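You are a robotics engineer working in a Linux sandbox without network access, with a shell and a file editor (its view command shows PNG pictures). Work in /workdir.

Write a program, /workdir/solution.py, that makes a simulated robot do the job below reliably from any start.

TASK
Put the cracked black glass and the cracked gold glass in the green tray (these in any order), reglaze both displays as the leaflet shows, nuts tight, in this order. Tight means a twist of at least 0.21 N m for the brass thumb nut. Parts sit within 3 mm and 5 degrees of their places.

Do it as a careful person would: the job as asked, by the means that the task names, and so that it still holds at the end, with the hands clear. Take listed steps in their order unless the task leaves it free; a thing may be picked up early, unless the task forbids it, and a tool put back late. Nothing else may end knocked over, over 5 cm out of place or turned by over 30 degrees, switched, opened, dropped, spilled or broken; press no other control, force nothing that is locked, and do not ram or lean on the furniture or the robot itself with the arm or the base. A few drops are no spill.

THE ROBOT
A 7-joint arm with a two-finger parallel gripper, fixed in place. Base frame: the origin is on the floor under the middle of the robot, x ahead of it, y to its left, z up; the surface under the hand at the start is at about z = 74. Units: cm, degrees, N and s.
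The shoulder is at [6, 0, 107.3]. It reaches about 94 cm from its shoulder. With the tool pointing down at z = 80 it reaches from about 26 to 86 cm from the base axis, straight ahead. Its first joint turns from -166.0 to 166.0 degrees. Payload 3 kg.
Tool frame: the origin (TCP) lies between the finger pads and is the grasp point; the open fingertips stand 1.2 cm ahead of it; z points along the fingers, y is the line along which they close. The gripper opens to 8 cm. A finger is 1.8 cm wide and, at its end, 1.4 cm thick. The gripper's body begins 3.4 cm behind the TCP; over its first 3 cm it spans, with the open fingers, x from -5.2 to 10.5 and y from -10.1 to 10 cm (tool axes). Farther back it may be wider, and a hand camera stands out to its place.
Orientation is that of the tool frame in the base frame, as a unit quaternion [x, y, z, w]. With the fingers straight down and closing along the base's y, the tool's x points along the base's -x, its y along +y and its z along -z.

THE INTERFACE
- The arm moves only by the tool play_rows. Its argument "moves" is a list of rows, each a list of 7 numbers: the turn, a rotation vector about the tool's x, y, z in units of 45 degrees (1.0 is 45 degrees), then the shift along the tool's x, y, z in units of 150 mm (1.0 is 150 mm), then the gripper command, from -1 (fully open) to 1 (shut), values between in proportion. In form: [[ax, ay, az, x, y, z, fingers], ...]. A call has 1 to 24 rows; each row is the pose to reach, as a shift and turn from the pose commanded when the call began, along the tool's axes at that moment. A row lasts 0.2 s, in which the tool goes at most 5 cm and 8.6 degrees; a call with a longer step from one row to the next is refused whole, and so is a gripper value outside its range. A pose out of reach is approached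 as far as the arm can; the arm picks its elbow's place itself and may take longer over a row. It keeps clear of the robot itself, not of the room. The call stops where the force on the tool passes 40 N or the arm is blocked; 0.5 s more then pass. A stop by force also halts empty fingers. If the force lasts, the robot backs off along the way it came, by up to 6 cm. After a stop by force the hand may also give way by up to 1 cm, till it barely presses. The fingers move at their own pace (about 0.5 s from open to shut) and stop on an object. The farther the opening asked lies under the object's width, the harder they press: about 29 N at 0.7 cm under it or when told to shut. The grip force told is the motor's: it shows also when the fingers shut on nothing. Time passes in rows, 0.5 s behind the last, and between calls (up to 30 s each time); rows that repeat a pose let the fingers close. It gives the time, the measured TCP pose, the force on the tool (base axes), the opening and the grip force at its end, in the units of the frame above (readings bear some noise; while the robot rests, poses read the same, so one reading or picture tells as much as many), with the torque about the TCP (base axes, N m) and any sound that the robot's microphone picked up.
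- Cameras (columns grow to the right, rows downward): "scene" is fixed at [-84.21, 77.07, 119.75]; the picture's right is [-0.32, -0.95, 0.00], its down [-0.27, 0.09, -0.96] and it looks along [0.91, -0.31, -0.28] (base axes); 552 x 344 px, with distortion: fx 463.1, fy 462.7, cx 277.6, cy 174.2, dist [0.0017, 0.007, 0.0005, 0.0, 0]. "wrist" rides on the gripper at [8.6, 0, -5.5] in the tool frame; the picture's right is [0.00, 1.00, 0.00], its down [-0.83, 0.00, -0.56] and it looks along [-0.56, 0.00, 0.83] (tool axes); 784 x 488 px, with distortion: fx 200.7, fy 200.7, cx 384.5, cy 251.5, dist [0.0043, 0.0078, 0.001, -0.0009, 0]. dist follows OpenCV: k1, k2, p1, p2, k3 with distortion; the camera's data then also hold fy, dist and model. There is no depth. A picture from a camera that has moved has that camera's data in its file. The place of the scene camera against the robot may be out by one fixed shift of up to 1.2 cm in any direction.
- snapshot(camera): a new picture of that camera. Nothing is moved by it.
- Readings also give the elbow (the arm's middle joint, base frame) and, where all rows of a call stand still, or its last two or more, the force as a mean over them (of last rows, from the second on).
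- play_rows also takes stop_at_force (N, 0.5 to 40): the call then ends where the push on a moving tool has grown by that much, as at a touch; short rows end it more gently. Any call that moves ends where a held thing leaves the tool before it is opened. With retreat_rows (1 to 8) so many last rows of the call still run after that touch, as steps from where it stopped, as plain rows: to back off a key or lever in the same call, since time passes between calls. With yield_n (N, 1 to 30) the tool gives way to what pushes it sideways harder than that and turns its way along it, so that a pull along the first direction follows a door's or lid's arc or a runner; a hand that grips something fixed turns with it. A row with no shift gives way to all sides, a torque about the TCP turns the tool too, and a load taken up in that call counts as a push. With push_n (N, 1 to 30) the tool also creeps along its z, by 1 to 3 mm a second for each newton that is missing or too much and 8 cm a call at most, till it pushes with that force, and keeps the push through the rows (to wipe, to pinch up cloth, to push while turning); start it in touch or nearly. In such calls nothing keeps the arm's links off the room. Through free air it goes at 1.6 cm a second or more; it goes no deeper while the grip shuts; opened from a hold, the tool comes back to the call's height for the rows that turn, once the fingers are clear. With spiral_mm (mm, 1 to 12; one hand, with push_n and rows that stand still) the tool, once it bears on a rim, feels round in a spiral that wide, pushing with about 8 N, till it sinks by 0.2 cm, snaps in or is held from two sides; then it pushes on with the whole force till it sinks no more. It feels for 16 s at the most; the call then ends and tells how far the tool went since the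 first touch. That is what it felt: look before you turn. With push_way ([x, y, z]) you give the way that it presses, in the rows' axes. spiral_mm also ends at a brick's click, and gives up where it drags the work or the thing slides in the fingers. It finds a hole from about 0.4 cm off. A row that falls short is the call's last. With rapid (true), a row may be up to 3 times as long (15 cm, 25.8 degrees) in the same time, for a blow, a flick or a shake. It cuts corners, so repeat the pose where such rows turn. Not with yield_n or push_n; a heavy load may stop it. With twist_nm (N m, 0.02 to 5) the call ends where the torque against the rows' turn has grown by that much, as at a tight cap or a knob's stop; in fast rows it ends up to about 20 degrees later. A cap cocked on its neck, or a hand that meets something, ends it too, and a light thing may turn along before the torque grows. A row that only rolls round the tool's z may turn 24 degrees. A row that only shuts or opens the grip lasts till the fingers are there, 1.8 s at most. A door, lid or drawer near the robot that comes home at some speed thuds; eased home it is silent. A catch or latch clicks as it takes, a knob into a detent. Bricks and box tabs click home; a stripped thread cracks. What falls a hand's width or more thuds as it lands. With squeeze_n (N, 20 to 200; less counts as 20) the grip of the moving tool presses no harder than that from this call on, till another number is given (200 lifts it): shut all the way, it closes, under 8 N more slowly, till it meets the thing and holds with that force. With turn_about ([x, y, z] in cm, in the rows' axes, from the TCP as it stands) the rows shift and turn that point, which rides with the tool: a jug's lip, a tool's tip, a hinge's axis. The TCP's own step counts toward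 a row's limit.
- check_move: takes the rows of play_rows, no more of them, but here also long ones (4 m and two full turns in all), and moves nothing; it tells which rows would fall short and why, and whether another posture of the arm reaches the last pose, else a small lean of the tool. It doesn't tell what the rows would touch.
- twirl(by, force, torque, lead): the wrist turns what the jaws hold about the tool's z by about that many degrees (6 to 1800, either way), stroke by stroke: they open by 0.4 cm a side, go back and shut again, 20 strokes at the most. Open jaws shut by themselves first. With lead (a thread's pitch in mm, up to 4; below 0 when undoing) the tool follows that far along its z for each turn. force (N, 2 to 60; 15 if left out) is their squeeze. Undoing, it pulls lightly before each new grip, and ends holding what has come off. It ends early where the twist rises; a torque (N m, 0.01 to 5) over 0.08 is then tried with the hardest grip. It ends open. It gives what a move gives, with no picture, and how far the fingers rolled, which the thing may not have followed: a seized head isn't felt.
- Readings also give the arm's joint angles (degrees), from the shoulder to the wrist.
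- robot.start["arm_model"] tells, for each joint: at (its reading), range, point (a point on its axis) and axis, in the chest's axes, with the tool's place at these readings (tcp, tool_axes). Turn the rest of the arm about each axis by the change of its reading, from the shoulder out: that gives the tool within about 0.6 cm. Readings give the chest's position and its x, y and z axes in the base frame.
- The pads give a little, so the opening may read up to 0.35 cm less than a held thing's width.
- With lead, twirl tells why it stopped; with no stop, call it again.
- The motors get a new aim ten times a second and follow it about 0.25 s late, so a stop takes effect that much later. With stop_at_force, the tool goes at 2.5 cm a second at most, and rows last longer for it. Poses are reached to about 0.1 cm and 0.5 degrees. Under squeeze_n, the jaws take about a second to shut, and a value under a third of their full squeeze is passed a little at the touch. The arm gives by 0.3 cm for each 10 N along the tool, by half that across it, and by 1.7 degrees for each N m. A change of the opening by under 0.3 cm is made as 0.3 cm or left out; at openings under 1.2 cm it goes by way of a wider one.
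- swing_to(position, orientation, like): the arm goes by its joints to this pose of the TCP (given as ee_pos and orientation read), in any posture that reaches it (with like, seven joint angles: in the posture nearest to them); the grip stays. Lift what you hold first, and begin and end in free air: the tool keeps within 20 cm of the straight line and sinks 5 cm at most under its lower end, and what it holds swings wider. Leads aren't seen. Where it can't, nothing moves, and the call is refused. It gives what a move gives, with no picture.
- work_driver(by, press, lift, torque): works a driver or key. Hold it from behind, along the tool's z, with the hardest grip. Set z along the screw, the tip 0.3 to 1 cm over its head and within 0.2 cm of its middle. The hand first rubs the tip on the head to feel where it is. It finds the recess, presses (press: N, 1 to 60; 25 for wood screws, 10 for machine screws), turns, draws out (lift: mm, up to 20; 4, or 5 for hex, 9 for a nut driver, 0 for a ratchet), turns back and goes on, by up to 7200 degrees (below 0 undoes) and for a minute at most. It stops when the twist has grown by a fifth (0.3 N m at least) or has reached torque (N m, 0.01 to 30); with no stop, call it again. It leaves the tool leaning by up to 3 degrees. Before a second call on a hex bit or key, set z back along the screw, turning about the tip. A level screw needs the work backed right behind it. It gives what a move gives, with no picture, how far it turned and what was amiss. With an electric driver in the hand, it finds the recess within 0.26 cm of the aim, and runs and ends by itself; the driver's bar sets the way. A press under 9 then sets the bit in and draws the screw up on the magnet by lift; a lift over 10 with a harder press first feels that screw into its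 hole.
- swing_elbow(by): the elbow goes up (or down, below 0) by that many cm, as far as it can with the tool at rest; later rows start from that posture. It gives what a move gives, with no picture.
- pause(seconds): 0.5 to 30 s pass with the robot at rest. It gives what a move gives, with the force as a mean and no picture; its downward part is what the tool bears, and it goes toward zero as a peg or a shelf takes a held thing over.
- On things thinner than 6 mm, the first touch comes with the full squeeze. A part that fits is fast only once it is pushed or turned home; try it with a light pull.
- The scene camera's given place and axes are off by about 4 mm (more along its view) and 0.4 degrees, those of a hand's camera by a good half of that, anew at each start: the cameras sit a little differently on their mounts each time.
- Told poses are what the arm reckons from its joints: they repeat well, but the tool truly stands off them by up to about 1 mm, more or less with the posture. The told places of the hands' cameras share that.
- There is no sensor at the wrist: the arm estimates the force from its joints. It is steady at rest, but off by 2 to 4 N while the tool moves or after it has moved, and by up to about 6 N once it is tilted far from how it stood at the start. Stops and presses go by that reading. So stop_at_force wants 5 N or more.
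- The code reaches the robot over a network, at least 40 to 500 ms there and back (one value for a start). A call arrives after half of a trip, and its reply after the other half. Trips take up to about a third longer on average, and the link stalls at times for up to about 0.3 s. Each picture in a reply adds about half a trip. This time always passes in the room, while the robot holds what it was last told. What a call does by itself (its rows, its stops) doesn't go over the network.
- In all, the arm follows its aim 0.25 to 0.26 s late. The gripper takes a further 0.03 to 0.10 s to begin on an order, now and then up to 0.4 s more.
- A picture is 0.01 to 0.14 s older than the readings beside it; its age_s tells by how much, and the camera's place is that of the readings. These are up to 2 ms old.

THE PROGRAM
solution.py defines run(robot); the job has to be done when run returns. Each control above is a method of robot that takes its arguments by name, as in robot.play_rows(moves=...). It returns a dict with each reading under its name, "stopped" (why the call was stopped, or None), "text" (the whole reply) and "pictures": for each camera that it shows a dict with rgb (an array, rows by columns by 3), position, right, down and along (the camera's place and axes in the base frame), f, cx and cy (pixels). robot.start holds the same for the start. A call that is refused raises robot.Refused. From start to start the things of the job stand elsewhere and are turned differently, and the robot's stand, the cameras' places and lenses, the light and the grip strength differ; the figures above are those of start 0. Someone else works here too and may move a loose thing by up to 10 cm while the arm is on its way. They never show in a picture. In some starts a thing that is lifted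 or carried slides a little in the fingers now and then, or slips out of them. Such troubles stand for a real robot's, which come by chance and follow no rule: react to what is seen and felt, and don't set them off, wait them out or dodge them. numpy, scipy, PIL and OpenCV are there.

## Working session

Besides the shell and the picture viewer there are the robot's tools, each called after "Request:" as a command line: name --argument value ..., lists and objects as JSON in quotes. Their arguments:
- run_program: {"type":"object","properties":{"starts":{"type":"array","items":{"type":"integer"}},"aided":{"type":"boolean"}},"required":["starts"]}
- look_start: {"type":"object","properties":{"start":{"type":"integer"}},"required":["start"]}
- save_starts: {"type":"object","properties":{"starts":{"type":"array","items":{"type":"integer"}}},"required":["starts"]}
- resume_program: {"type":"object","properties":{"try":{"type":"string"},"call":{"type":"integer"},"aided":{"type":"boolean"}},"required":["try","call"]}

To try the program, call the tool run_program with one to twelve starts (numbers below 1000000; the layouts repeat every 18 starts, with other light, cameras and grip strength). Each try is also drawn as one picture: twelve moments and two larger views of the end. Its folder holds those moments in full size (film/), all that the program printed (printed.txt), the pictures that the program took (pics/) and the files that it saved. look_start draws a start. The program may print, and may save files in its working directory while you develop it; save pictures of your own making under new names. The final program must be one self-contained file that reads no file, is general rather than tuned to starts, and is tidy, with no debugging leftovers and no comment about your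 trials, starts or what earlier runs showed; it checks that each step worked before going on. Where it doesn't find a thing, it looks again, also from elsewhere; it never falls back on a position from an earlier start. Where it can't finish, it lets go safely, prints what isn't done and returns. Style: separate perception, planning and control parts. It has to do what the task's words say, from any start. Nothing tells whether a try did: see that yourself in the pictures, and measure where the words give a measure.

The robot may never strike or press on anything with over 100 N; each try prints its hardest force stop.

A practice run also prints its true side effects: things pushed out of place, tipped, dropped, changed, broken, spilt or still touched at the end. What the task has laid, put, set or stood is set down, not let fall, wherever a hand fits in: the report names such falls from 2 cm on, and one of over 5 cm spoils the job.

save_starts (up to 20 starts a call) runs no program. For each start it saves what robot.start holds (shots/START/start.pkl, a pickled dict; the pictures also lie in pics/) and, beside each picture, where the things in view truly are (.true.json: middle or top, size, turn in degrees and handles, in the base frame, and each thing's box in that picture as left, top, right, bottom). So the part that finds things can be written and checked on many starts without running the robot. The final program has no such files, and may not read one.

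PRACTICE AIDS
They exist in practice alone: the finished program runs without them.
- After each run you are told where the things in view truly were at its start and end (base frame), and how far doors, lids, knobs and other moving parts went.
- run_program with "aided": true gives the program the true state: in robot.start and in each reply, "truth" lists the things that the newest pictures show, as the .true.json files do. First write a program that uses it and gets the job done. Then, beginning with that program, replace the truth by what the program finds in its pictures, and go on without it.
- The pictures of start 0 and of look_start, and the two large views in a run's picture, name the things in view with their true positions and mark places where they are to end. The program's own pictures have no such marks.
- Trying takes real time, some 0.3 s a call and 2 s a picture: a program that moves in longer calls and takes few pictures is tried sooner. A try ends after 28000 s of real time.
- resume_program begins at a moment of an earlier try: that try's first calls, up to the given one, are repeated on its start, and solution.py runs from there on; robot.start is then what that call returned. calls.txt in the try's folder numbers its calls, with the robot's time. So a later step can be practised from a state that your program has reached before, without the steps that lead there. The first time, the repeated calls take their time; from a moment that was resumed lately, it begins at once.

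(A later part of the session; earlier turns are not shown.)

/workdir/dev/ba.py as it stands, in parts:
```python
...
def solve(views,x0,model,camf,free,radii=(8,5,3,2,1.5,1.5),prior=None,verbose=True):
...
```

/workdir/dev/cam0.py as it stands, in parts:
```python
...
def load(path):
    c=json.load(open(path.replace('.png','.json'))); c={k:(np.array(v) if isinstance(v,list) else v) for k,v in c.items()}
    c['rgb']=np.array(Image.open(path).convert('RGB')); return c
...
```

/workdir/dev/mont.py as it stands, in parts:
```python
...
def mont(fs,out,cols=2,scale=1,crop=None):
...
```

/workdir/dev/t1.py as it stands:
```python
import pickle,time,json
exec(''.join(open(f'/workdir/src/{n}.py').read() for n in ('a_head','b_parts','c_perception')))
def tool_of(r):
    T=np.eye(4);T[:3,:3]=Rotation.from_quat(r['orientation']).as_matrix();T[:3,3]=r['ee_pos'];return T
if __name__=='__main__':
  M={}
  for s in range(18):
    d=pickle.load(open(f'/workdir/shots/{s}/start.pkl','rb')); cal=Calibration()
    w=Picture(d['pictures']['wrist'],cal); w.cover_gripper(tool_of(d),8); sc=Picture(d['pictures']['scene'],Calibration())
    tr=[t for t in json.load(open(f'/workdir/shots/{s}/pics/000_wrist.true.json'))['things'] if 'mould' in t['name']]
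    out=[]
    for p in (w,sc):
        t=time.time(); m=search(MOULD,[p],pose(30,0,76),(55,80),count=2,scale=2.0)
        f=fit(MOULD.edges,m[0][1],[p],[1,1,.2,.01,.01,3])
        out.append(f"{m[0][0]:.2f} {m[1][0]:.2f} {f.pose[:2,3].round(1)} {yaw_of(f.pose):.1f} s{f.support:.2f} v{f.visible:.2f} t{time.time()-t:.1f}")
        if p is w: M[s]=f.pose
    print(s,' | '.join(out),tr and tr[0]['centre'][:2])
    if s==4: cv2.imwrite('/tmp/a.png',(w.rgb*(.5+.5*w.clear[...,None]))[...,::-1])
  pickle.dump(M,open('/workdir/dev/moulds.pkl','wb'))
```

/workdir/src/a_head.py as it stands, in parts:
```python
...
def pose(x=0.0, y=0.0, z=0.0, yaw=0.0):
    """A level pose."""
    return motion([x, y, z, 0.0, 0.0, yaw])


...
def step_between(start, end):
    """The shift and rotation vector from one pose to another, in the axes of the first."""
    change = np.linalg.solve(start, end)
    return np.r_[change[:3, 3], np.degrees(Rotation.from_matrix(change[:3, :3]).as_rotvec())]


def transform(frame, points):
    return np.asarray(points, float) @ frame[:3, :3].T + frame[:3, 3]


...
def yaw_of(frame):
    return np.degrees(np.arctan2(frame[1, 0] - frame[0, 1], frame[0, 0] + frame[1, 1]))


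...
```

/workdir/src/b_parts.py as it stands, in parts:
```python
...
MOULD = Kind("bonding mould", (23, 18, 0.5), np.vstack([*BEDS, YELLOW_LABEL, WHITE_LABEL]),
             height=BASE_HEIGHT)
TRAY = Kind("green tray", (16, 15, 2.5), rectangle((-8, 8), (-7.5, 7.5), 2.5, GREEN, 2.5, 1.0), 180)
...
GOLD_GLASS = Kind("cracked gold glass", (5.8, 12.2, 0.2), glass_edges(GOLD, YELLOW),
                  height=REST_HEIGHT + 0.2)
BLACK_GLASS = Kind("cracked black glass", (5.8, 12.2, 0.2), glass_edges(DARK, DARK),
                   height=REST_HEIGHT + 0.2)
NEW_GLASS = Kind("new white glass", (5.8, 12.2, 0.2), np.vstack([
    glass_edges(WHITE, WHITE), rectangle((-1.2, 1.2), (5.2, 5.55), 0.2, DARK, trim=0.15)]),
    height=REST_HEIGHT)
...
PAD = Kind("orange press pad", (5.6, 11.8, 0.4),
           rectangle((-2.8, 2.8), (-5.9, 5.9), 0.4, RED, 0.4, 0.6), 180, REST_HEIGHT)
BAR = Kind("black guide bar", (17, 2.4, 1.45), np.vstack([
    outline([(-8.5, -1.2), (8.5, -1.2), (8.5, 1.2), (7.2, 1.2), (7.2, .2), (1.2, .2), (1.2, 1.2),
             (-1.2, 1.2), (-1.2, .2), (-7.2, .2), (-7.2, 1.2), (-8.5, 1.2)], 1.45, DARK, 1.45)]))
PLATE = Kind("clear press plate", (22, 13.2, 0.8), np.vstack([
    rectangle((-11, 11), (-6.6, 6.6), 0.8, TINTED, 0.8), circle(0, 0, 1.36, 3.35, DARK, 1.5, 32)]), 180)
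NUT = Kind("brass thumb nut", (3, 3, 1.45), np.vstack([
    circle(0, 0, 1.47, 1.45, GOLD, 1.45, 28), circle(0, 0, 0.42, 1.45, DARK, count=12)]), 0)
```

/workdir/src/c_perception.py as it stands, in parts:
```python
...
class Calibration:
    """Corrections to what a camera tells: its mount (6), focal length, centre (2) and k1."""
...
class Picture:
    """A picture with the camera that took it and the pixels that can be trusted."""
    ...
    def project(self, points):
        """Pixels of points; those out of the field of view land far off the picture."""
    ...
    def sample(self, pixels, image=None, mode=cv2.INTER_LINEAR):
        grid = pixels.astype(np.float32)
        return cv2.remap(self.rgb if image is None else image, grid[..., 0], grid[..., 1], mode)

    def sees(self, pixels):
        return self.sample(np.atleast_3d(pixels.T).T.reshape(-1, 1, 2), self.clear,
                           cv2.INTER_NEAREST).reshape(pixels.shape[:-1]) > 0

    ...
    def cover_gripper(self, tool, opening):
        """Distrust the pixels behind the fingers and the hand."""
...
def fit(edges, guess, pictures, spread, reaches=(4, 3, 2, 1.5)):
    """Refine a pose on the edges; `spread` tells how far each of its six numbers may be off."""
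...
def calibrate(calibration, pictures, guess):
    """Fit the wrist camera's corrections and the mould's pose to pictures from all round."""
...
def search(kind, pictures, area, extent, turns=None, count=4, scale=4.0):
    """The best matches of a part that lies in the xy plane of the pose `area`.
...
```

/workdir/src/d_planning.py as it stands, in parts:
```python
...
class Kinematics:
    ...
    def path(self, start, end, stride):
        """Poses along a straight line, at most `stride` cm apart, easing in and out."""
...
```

View /workdir/start0/pics/000_scene.png

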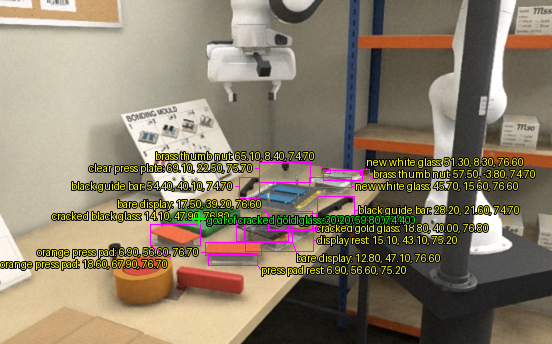

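```bash
cd /workdir && ls runs runs/005_start9/pics runs/007_start9 && cat dev/mont.py && python3 -c "
import pickle
M,log,tr=pickle.load(open('runs/007_start9/survey.pkl','rb'))
print(M)
for t in tr: print(t)
"; cat runs/007_start9/printed.txt | head -50
```

```text
runs:
002_start9
003_start9
004_start9
005_start9
006_start14
006_start7
006_start9
007_start18
007_start19
007_start20
007_start21
007_start22
007_start9

runs/005_start9/pics:
000_scene.json
000_scene.png
000_wrist.json
000_wrist.png
005_wrist.json
005_wrist.png
007_wrist.json
007_wrist.png
009_wrist.json
009_wrist.png
012_wrist.json
012_wrist.png
014_wrist.json
014_wrist.png
016_wrist.json
016_wrist.png
019_wrist.json
019_wrist.png
021_wrist.json
021_wrist.png
023_wrist.json
023_wrist.png
031_wrist.json
031_wrist.png
035_wrist.json
035_wrist.png
040_wrist.json
040_wrist.png
045_wrist.json
045_wrist.png
049_wrist.json
049_wrist.png
054_wrist.json
054_wrist.png
061_wrist.json
061_wrist.png
066_wrist.json
066_wrist.png
071_wrist.json
071_wrist.png
076_wrist.json
076_wrist.png
081_wrist.json
081_wrist.png
086_wrist.json
086_wrist.png
091_wrist.json
091_wrist.png
096_wrist.json
096_wrist.png
101_wrist.json
101_wrist.png
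105_wrist.json
105_wrist.png
111_wrist.json
111_wrist.png
115_wrist.json
115_wrist.png
120_wrist.json
120_wrist.png
125_wrist.json
125_wrist.png
130_wrist.json
130_wrist.png
134_wrist.json
134_wrist.png
139_wrist.json
139_wrist.png

runs/007_start9:
calls.txt
film
film.png
pics
printed.txt
solution.py
survey.pkl
import sys,glob
from PIL import Image
def mont(fs,out,cols=2,scale=1,crop=None):
    ims=[Image.open(f).convert('RGB') for f in fs]
    if crop: ims=[i.crop(crop) for i in ims]
    if scale!=1: ims=[i.resize((int(i.width*scale),int(i.height*scale)),Image.LANCZOS) for i in ims]
    w=max(i.width for i in ims);h=max(i.height for i in ims); rows=-(-len(ims)//cols)
    M=Image.new('RGB',(w*cols,h*rows))
    for k,i in enumerate(ims): M.paste(i,((k%cols)*w,(k//cols)*h))
    M.save(out)
[[-1.77745508e-03  9.99998420e-01 -2.43556143e-06  5.16075148e+01]
 [-9.99998420e-01 -1.77745509e-03 -4.16914325e-06  1.10527238e+01]
 [-4.17346577e-06  2.42814712e-06  1.00000000e+00  7.61520206e+01]
 [ 0.00000000e+00  0.00000000e+00  0.00000000e+00  1.00000000e+00]]
{'name': 'cracked black glass', 'centre': [40.0, 39.3, 76.8], 'size': [5.8, 12.2, 0.2], 'yaw': -76.0, 'tilt': 0, 'foot_top_z': [76.7, 76.9]}
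{'name': 'scrap', 'top': [64.1, 35.3, 74.4], 'size': [15.4, 14.4], 'yaw': -112.0}
{'name': 'cracked gold glass', 'centre': [42.1, 30.3, 76.8], 'size': [5.8, 12.2, 0.2], 'yaw': -76.0, 'tilt': 0, 'foot_top_z': [76.7, 76.9]}
{'name': 'bare display', 'centre': [38.4, 38.9, 76.6], 'size': [5.4, 11.2, 0.2], 'yaw': -76.0, 'tilt': 0, 'foot_top_z': [76.5, 76.7]}
{'name': 'new white glass', 'centre': [42.2, -9.6, 76.6], 'size': [5.8, 12.2, 0.2], 'yaw': -88.0, 'tilt': 0, 'foot_top_z': [76.5, 76.7]}
{'name': 'orange press pad', 'centre': [43.7, 50.8, 76.7], 'size': [5.6, 11.8, 0.4], 'yaw': -105.0, 'tilt': 0, 'foot_top_z': [76.5, 76.9]}
{'name': 'black guide bar', 'centre': [67.2, 11.9, 74.7], 'size': [17.0, 2.4, 1.5], 'yaw': -116.0, 'tilt': 0, 'foot_top_z': [74.0, 75.5]}
{'name': 'bare display', 'centre': [40.6, 30.0, 76.6], 'size': [5.4, 11.2, 0.2], 'yaw': -76.0, 'tilt': 0, 'foot_top_z': [76.5, 76.7]}
{'name': 'new white glass', 'centre': [42.6, -18.8, 76.6], 'size': [5.8, 12.2, 0.2], 'yaw': -88.0, 'tilt': 0, 'foot_top_z': [76.5, 76.7]}
{'name': 'orange press pad', 'centre': [61.6, 53.7, 76.7], 'size': [5.6, 11.8, 0.4], 'yaw': -79.0, 'tilt': 0, 'foot_top_z': [76.5, 76.9]}
{'name': 'black guide bar', 'centre': [34.3, 12.1, 74.7], 'size': [17.0, 2.4, 1.5], 'yaw': -88.0, 'tilt': 0, 'foot_top_z': [74.0, 75.5]}
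{'name': 'clear press plate', 'centre': [59.2, -18.1, 75.7], 'size': [22.0, 13.2, 3.5], 'yaw': 96.0, 'tilt': 0, 'foot_top_z': [74.0, 77.5]}
{'name': 'brass thumb nut', 'centre': [41.2, -27.7, 74.7], 'size': [3.0, 3.0, 1.5], 'yaw': 131.0, 'tilt': 0, 'foot_top_z': [74.0, 75.5]}
{'name': 'brass thumb nut', 'centre': [32.2, -14.3, 74.7], 'size': [3.0, 3.0, 1.5], 'yaw': 80.0, 'tilt': 0, 'foot_top_z': [74.0, 75.5]}
{'name': 'bonding mould', 'centre': [51.5, 11.1, 76.8], 'size': [23.0, 18.0, 5.7], 'yaw': -90.0, 'tilt': 0, 'foot_top_z': [74.0, 79.7]}
{'name': 'display rest', 'centre': [39.5, 34.4, 75.2], 'size': [14.0, 10.0, 2.5], 'yaw': -76.0, 'tilt': 0, 'foot_top_z': [74.0, 76.5]}
{'stopped': None, 'text': 'would fall short: row 1 (row 1: the arm is stretched; short by 40.0 cm and 0.0 degrees; no clear posture reaches the last pose from here)', 'would fall short': 'row 1 (row 1: the arm is stretched; short by 40.0 cm and 0.0 degrees; no clear posture reaches the last pose from here)', 'truth': [{'name': 'cracked black glass', 'centre': [40.0, 39.3, 76.8], 'size': [5.8, 12.2, 0.2], 'yaw': -76.0, 'tilt': 0, 'foot_top_z': [76.7, 76.9]}, {'name': 'scrap', 'top': [64.1, 35.3, 74.4], 'size': [15.4, 14.4], 'yaw': -112.0}, {'name': 'cracked gold glass', 'centre': [42.1, 30.3, 76.8], 'size': [5.8, 12.2, 0.2], 'yaw': -76.0, 'tilt': 0, 'foot_top_z': [76.7, 76.9]}, {'name': 'bare display', 'centre': [38.4, 38.9, 76.6], 'size': [5.4, 11.2, 0.2], 'yaw': -76.0, 'tilt': 0, 'foot_top_z': [76.5, 76.7]}, {'name': 'new white glass', 'centre': [42.2, -9.6, 76.6], 'size': [5.8, 12.2, 0.2], 'yaw': -88.0, 'tilt': 0, 'foot_top_z': [76.5, 76.7]}, {'name': 'orange press pad', 'centre': [43.7, 50.8, 76.7], 'size': [5.6, 11.8, 0.4], 'yaw': -105.0, 'tilt': 0, 'foot_top_z': [76.5, 76.9]}, {'name': 'black guide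 bar', 'centre': [67.2, 11.9, 74.7], 'size': [17.0, 2.4, 1.5], 'yaw': -116.0, 'tilt': 0, 'foot_top_z': [74.0, 75.5]}, {'name': 'bare display', 'centre': [40.6, 30.0, 76.6], 'size': [5.4, 11.2, 0.2], 'yaw': -76.0, 'tilt': 0, 'foot_top_z': [76.5, 76.7]}, {'name': 'new white glass', 'centre': [42.6, -18.8, 76.6], 'size': [5.8, 12.2, 0.2], 'yaw': -88.0, 'tilt': 0, 'foot_top_z': [76.5, 76.7]}, {'name': 'orange press pad', 'centre': [61.6, 53.7, 76.7], 'size': [5.6, 11.8, 0.4], 'yaw': -79.0, 'tilt': 0, 'foot_top_z': [76.5, 76.9]}, {'name': 'black guide bar', 'centre': [34.3, 12.1, 74.7], 'size': [17.0, 2.4, 1.5], 'yaw': -88.0, 'tilt': 0, 'foot_top_z': [74.0, 75.5]}, {'name': 'clear press plate', 'centre': [59.2, -18.1, 75.7], 'size': [22.0, 13.2, 3.5], 'yaw': 96.0, 'tilt': 0, 'foot_top_z': [74.0, 77.5]}, {'name': 'brass thumb nut', 'centre': [41.2, -27.7, 74.7], 'size': [3.0, 3.0, 1.5], 'yaw': 131.0, 'tilt': 0, 'foot_top_z': [74.0, 75.5]}, {'name': 'brass thumb nut', 'centre': [32.2, -14.3, 74.7], 'size': [3.0, 3.0, 1.5], 'yaw': 80.0, 'tilt': 0, 'foot_top_z': [74.0, 75.5]}, {'name': 'green tray', 'centre': [64.1, 35.3, 75.2], 'size': [16.0, 15.0, 2.5], 'yaw': -112.0, 'tilt': 0, 'foot_top_z': [74.0, 76.5]}, {'name': 'display rest', 'centre': [39.5, 34.4, 75.2], 'size': [14.0, 10.0, 2.5], 'yaw': -76.0, 'tilt': 0, 'foot_top_z': [74.0, 76.5]}], 'pictures': {}}
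```

```bash
cd /workdir && cat > dev/s1.py <<'EOF'
import pickle,time,json,sys
exec(''.join(open(f'/workdir/src/{n}.py').read() for n in ('a_head','b_parts','c_perception')))
np.set_printoptions(precision=2,suppress=True,linewidth=150)
def load(s,run='007'):
    M,log,tr=pickle.load(open(f'/workdir/runs/{run}_start{s}/survey.pkl','rb'))
    cal=Calibration(); pics=[]
    for T,o,shot,v,j in log:
        p=Picture(shot,cal); p.cover_gripper(T,o); p.view=v; p.tool=T; pics.append(p)
    return M,cal,pics,tr
if __name__=='__main__':
  out={}
  for s in (9,18,19,20,21,22):
    M,cal,pics,tr=load(s); t=time.time()
    cp=[p for p in pics if p.view[2]<20]
    S=calibrate(cal,cp,M)
    m=[t for t in tr if 'mould' in t['name']]
    print(s,S.pose[:3,3],round(yaw_of(S.pose),2),round(S.support,2),round(S.visible,2),cal.values,f'{time.time()-t:.1f}s',m and m[0]['centre'])
    out[s]=(S.pose,cal.values.copy())
    for p in pics:
        f=fit(MOULD.edges,S.pose,[p],[1,1,1e-3,1e-3,1e-3,3]); print('   ',p.view,step_between(S.pose,f.pose)[[0,1,5]]*[10,10,1],round(f.support,2),round(f.visible,2)) if s in(9,20) else 0
  pickle.dump(out,open('/workdir/dev/cals.pkl','wb'))
EOF
python3 dev/s1.py
python3 - <<'EOF'
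import pickle,numpy as np
from PIL import Image
M,log,tr=pickle.load(open('/workdir/runs/007_start9/survey.pkl','rb'))
im=np.vstack([np.asarray(l[2]['rgb']) for l in log[-3:]])
Image.fromarray(im).save('/tmp/a.png')
EOF
```

```text
9 [51.55 11.13 75.99] -89.99 0.93 0.99 [ 0.13 -0.15  0.12  0.06  0.01 -0.19  0.25  0.36 -0.07  0.  ] 0.6s [51.5, 11.1, 76.8]
    (0, 3, 14, 0, 0, 0) [0.26 0.01 0.04] 0.97 1.0
    (-10, 4, 12, 0, 0, 0) [0.12 0.02 0.01] 0.99 0.99
    (-3, 0, 11, 90, 0, 0) [-0.03 -0.13 -0.03] 0.92 1.0
    (-6, 0, 15, 90, -22, 0) [-0.08 -0.14  0.01] 1.0 1.0
    (0, -3, 13, 150, 0, 0) [-0.15  0.16 -0.01] 0.84 0.99
    (10, 4, 12, 0, 0, 0) [-0.03 -0.02 -0.02] 0.86 0.99
    (3, 0, 11, -85, 0, 0) [-0.08  0.02 -0.01] 0.92 1.0
    (0, 7, 14, 0, -25, 0) [ 0.01 -0.06 -0.02] 0.99 1.0
    (-5, 3, 13, 0, 0, 22) [ 0.01 -0.02  0.01] 0.92 0.95
    (5, 3, 13, 0, 0, -22) [0.01 0.05 0.03] 0.92 0.95
    (22, 3, 26, 0, 0, 0) [ 0.69  0.24 -0.  ] 0.85 1.0
    (0, 3, 26, 0, 0, 0) [0.37 0.32 0.05] 1.0 1.0
    (-28, 3, 26, 0, 0, 0) [0.28 0.06 0.02] 0.86 1.0
18 [39.11 33.6  75.95] -44.96 0.93 0.99 [-0.03  0.06 -0.27  0.   -0.14 -0.02  0.42  0.54 -0.25  0.  ] 0.5s [39.2, 33.7, 76.8]
19 [39.16 47.7  76.  ] -45.0 0.93 0.99 [ 0.18  0.16  0.27 -0.06 -0.03  0.16  0.41  0.01 -0.23  0.  ] 0.5s [39.2, 47.8, 76.8]
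20 [35.69 37.12 75.88] -45.1 0.93 0.99 [-0.12 -0.14 -0.21  0.36 -0.3  -0.16 -0.1   0.5  -0.65  0.  ] 0.6s []
    (0, 3, 14, 0, 0, 0) [0.08 0.04 0.04] 0.98 1.0
    (-10, 4, 12, 0, 0, 0) [0.14 0.02 0.01] 0.97 1.0
    (-3, 0, 11, 90, 0, 0) [-0.08 -0.06 -0.03] 0.92 1.0
    (-6, 0, 15, 90, -22, 0) [ 0.02 -0.05  0.  ] 0.99 1.0
    (0, -3, 13, 150, 0, 0) [-0.15  0.23 -0.01] 0.81 0.99
    (10, 4, 12, 0, 0, 0) [ 0.04  0.07 -0.01] 0.89 1.0
    (3, 0, 11, -85, 0, 0) [ 0.14  0.03 -0.05] 0.93 1.0
    (0, 7, 14, 0, -25, 0) [-0.23 -0.24  0.05] 0.98 1.0
    (-5, 3, 13, 0, 0, 22) [ 0.08 -0.04  0.04] 0.93 0.96
    (5, 3, 13, 0, 0, -22) [-0.05 -0.11  0.05] 0.91 0.96
    (22, 3, 26, 0, 0, 0) [ 0.4   0.29 -0.02] 0.84 1.0
    (0, 3, 26, 0, 0, 0) [-0.14  0.04  0.11] 0.97 1.0
    (-28, 3, 26, 0, 0, 0) [-0.63  0.25  0.04] 0.86 1.0
21 [51.5   6.04 75.97] -90.05 0.91 0.99 [-0.13 -0.01  0.13 -0.04  0.16  0.19  1.35  0.46  0.45  0.  ] 0.5s []
22 [46.26 47.83 75.91] -45.04 0.92 0.99 [-0.11 -0.02 -0.44 -0.17  0.16 -0.43  0.31  0.79  0.08  0.  ] 0.5s [46.2, 47.8, 76.8]
```

View /tmp/a.png

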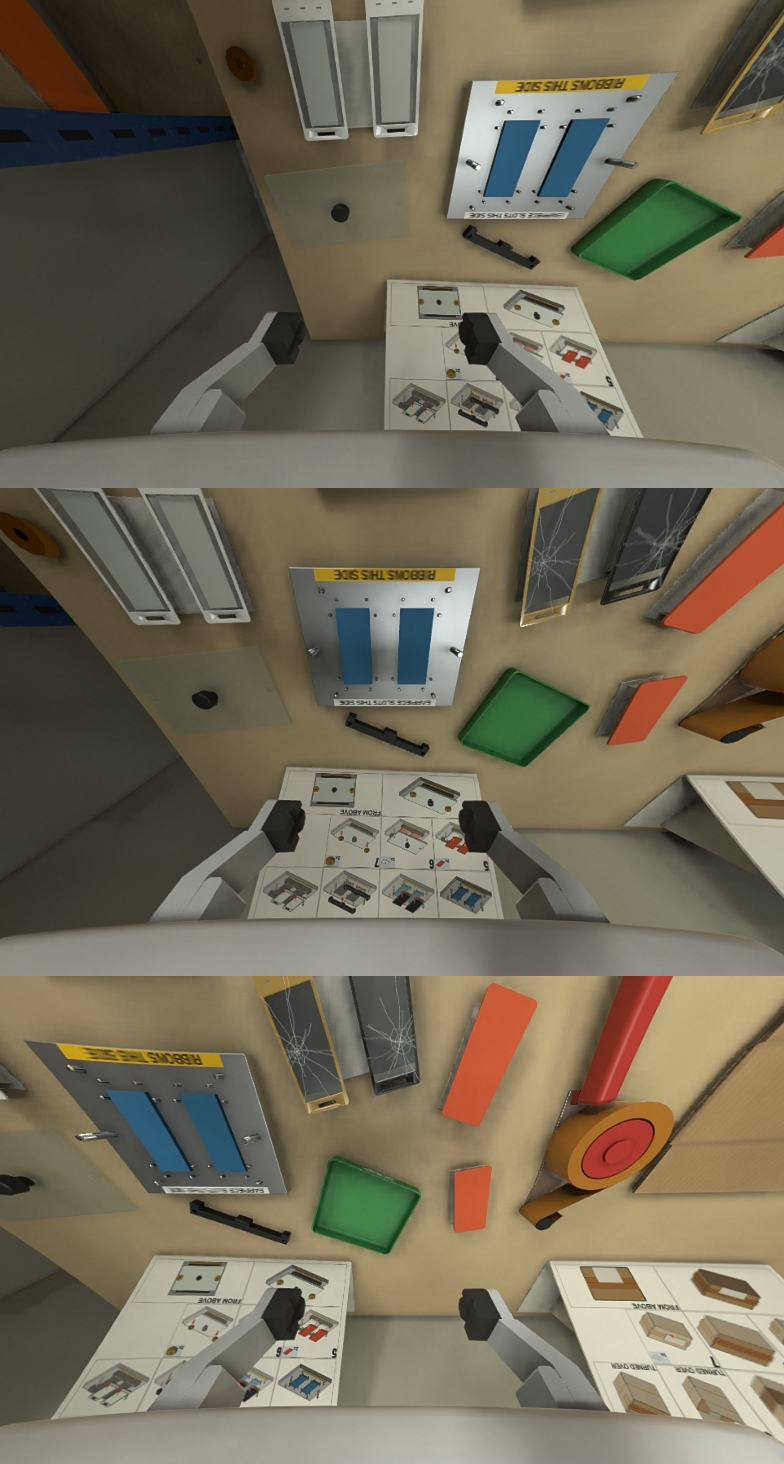

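```bash
cd /workdir && cat > dev/s2.py <<'EOF'
exec(open('/workdir/dev/s1.py').read().split("if __name__")[0])
cals=pickle.load(open('/workdir/dev/cals.pkl','rb'))
for s in (9,18,20):
    M,cal,pics,tr=load(s); M,cal.values=cals[s]; sv=pics[-3:]
    print('start',s)
    for k in (TRAY,GOLD_GLASS,BLACK_GLASS,NEW_GLASS,PAD,BAR,PLATE,NUT):
        t=time.time(); ms=search(k,sv,M@pose(z=k.height-2),(52,30),count=4); t=time.time()-t
        T=[np.array(x['centre']) for x in tr if x['name']==k.name]
        o=[]
        for sc,P in ms:
            f=fit(k.edges,P,sv,[.5,.5,.05,.1,.1,3])
            d=min([np.hypot(*(c[:2]-f.pose[:2,3])) for c in T] or [99])
            o.append(f"{'*' if d<1 else ' '}{sc:.2f}/{f.support:.2f}/{f.visible:.2f}"+(f" d{d*10:.1f}" if d<1 else f" @{np.linalg.solve(M,f.pose)[:2,3].round(0)}"))
        print(f' {k.name:20s} {t:.1f}s',' |'.join(o))
EOF
python3 dev/s2.py
```

```text
start 9
 green tray           0.3s  0.66/0.75/1.00 @[-24.  13.] | 0.34/0.36/1.00 @[-1.  0.] | 0.24/0.08/0.50 @[-50.  -2.] | 0.20/0.20/0.54 @[50.  2.]
 cracked gold glass   0.4s *0.40/0.79/0.73 d1.5 | 0.37/0.28/1.00 @[4. 0.] | 0.36/0.27/1.00 @[-4.  0.] | 0.25/0.43/0.51 @[-29. -10.]
 cracked black glass  0.4s  0.45/0.50/0.68 @[21. -8.] | 0.41/0.54/0.64 @[30. -7.] |*0.39/0.79/0.44 d2.6 | 0.29/0.44/0.54 @[-39.  -8.]
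 new white glass      0.4s *0.66/0.98/0.60 d0.4 |*0.58/0.95/0.57 d0.4 | 0.30/0.42/0.67 @[30. -5.] | 0.29/0.37/0.78 @[21. -5.]
 orange press pad     0.1s *0.83/1.00/0.54 d0.4 |*0.81/0.94/0.77 d2.1 | 0.40/0.42/0.82 @[-43.  14.] | 0.40/0.41/0.69 @[-42.   6.]
 black guide bar      0.3s  0.54/0.38/1.00 @[-22.  19.] | 0.49/0.47/1.00 @[-10.  25.] | 0.49/0.40/1.00 @[-13.  25.] | 0.48/0.42/1.00 @[-9. 23.]
 clear press plate    1.0s *0.41/0.79/0.87 d0.8 | 0.36/0.52/1.00 @[1. 2.] | 0.29/0.43/0.60 @[50.  6.] | 0.27/0.20/0.99 @[-24.   9.]
 brass thumb nut      0.1s *0.56/0.62/0.60 d0.7 | 0.41/0.37/1.00 @[-7. 19.] | 0.41/0.36/1.00 @[ 8. 26.] | 0.40/0.28/1.00 @[30.  8.]
start 18
 green tray           0.3s  0.71/0.58/1.00 @[-25.  12.] | 0.37/0.37/1.00 @[1. 0.] | 0.25/0.08/0.55 @[-50.   4.] | 0.23/0.18/0.52 @[49.  2.]
 cracked gold glass   0.4s *0.40/0.70/0.70 d1.5 | 0.39/0.29/1.00 @[4. 0.] | 0.38/0.24/1.00 @[-4.  0.] | 0.25/0.18/0.34 @[-52.  -6.]
 cracked black glass  0.4s  0.45/0.51/0.65 @[26. -8.] |*0.43/0.60/0.69 d0.6 | 0.39/0.47/0.76 @[18. -7.] | 0.36/0.38/0.61 @[-39.  -7.]
 new white glass      0.4s *0.67/1.00/0.58 d0.8 |*0.66/0.99/0.75 d0.7 | 0.29/0.39/0.67 @[27. -5.] | 0.27/0.82/0.73 @[-19. -10.]
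 orange press pad     0.1s *0.83/0.97/0.60 d1.1 |*0.81/0.83/0.84 d1.2 | 0.41/0.29/0.91 @[-38.  13.] | 0.40/0.43/0.66 @[-41.  -3.]
 black guide bar      0.4s  0.57/0.46/1.00 @[-25.  19.] |*0.55/0.57/1.00 d0.5 | 0.51/0.43/1.00 @[10. 24.] | 0.51/0.42/1.00 @[ 9. 24.]
 clear press plate    0.9s *0.48/0.86/0.94 d0.4 | 0.38/0.45/1.00 @[ 2. -1.] | 0.34/0.38/0.99 @[-27.  12.] | 0.31/0.43/0.60 @[50.  6.]
 brass thumb nut      0.0s *0.64/0.68/0.67 d0.3 |*0.46/0.60/0.35 d1.3 | 0.41/0.38/1.00 @[13. 17.] | 0.40/0.37/1.00 @[ 6. 26.]
start 20
 green tray           0.3s *0.67/0.76/1.00 d1.3 | 0.34/0.37/1.00 @[-1.  0.] | 0.28/0.03/0.59 @[-50.   5.] | 0.23/0.24/0.97 @[10.  0.]
 cracked gold glass   0.4s  0.35/0.28/1.00 @[4. 0.] | 0.35/0.22/1.00 @[-4.  0.] |*0.35/0.69/0.67 d1.5 | 0.24/0.22/0.67 @[-31.  -8.]
 cracked black glass  0.4s *0.31/0.76/0.45 d3.3 | 0.29/0.47/0.77 @[-40.   8.] | 0.25/0.43/0.42 @[-38. -11.] | 0.25/0.36/0.48 @[ 18. -11.]
 new white glass      0.4s *0.40/1.00/0.43 d0.5 |*0.39/0.99/0.37 d1.4 | 0.26/0.39/0.70 @[19. -8.] | 0.24/0.48/0.49 @[ 28. -10.]
 orange press pad     0.1s *0.79/0.85/0.78 d1.3 |*0.58/0.93/0.40 d0.8 | 0.39/0.36/0.84 @[-41.  12.] | 0.39/0.38/0.57 @[-39.  -7.]
 black guide bar      0.3s  0.50/0.35/1.00 @[-30.  14.] | 0.48/0.39/1.00 @[-21.  18.] |*0.47/0.96/1.00 d1.5 | 0.46/0.44/1.00 @[12. 23.]
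 clear press plate    0.6s *0.40/0.85/0.93 d1.0 | 0.35/0.45/1.00 @[ 2. -1.] | 0.29/0.22/1.00 @[-23.   9.] | 0.26/0.42/0.60 @[50.  6.]
 brass thumb nut      0.0s *0.67/0.79/0.93 d1.1 |*0.61/0.70/0.67 d1.3 | 0.41/0.36/1.00 @[  1. -12.] | 0.37/0.41/1.00 @[-6. 21.]
```

```bash
cd /workdir && cat > dev/s3.py <<'EOF'
exec(open('/workdir/dev/t1.py').read().split("if __name__")[0])
np.set_printoptions(precision=2,suppress=True,linewidth=150)
pts={'green tray':[(x,y,.4) for x in(-4,0,4) for y in(-4,0,4)],'orange press pad':[(x,y,.4) for x in(-1.5,1.5) for y in(-4,0,4)],
'brass thumb nut':[(.9*np.cos(a),.9*np.sin(a),1.45) for a in np.arange(8)*.785],'black guide bar':[(x,-.5,1.0) for x in(-5,-3,0,3,5)],
'clear press plate':[(x,y,3.3) for x in(-.4,.4) for y in(-.4,.4)],'new white glass':[(x,-5.3,.2) for x in(-2,-1,0,1,2)],
'cracked gold glass':[(x,-5.3,.2) for x in(-2,-1,0,1,2)],'cracked black glass':[(x,-5.3,.2) for x in(-2,-1,0,1,2)]}
win=[(x,y,.2) for x in(-1.5,1.5) for y in(-3,-1,1,3)]
res={}
for s in range(18):
    d=pickle.load(open(f'/workdir/shots/{s}/start.pkl','rb')); w=Picture(d['pictures']['wrist'],Calibration()); w.cover_gripper(tool_of(d),8)
    for t in json.load(open(f'/workdir/shots/{s}/pics/000_wrist.true.json'))['things']:
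        if t['name'] not in pts: continue
        P=pose(*t['centre'][:2],t['foot_top_z'][0],t['yaw'])
        L=[(t['name'],pts[t['name']])]
        if 'glass' in t['name']: L.append((t['name']+' win',win))
        if 'plate' in t['name']: L+= [('plate body',[(x,y,.8) for x in(-7,7) for y in(-4,0,4)]),('table',[(x,y,0) for x in(-7,0,7) for y in(-8,8)])]
        for n,q in L:
            px=w.project(transform(P,q)); ok=w.sees(px)
            if ok.sum()>2: res.setdefault(n,[]).append(np.median(w.sample(px[ok][None])[0],0))
for n,v in res.items():
    v=np.array(v); f=np.c_[np.log(v.mean(1)),(v[:,0]-v[:,1])/(v.sum(1)+30),(v[:,1]-v[:,2])/(v.sum(1)+30)]
    print(f'{n:26s}',len(v),np.median(v,0).round(),'lo',f.min(0),'med',np.median(f,0),'hi',f.max(0))
EOF
python3 dev/s3.py; python3 -c "
import sys; sys.path.insert(0,'dev')
from mont import mont
mont([f'shots/{s}/pics/000_wrist.png' for s in range(18)],'/tmp/a.png',cols=3,scale=.55,crop=(0,0,784,400))"
```

```text
cracked black glass        12 [56. 54. 52.] lo [ 3.55 -0.   -0.01] med [3.98 0.01 0.02] hi [5.47 0.04 0.05]
cracked black glass win    13 [96. 99. 89.] lo [ 4.12 -0.01 -0.01] med [4.57 0.   0.02] hi [4.92 0.02 0.04]
cracked gold glass         14 [188. 158.  86.] lo [4.79 0.03 0.05] med [4.97 0.06 0.15] hi [5.3  0.1  0.16]
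cracked gold glass win     16 [93. 93. 93.] lo [ 4.11 -0.02 -0.02] med [ 4.53 -0.    0.02] hi [5.08 0.02 0.03]
new white glass            26 [189. 183. 169.] lo [ 5.02 -0.01 -0.  ] med [5.19 0.   0.02] hi [5.54 0.03 0.04]
new white glass win        27 [151. 152. 138.] lo [ 4.67 -0.02 -0.  ] med [ 4.99 -0.    0.03] hi [5.42 0.03 0.05]
orange press pad           23 [218.  95.  61.] lo [4.65 0.25 0.07] med [4.82 0.29 0.09] hi [5.   0.32 0.1 ]
black guide bar            34 [75. 66. 53.] lo [2.98 0.   0.02] med [4.17 0.04 0.06] hi [5.04 0.07 0.1 ]
table                      17 [147. 126.  92.] lo [4.58 0.03 0.05] med [4.8  0.04 0.08] hi [5.2  0.08 0.1 ]
brass thumb nut            26 [62. 37.  7.] lo [3.33 0.09 0.19] med [3.58 0.18 0.22] hi [5.03 0.25 0.25]
clear press plate          14 [37. 35. 31.] lo [ 3.22 -0.01 -0.02] med [3.55 0.01 0.03] hi [4.01 0.06 0.06]
plate body                 15 [125. 112.  92.] lo [4.51 0.01 0.04] med [4.69 0.03 0.07] hi [5.05 0.05 0.08]
green tray                 2 [ 70. 135.  77.] lo [ 4.48 -0.21  0.17] med [ 4.55 -0.21  0.19] hi [ 4.61 -0.2   0.2 ]
```

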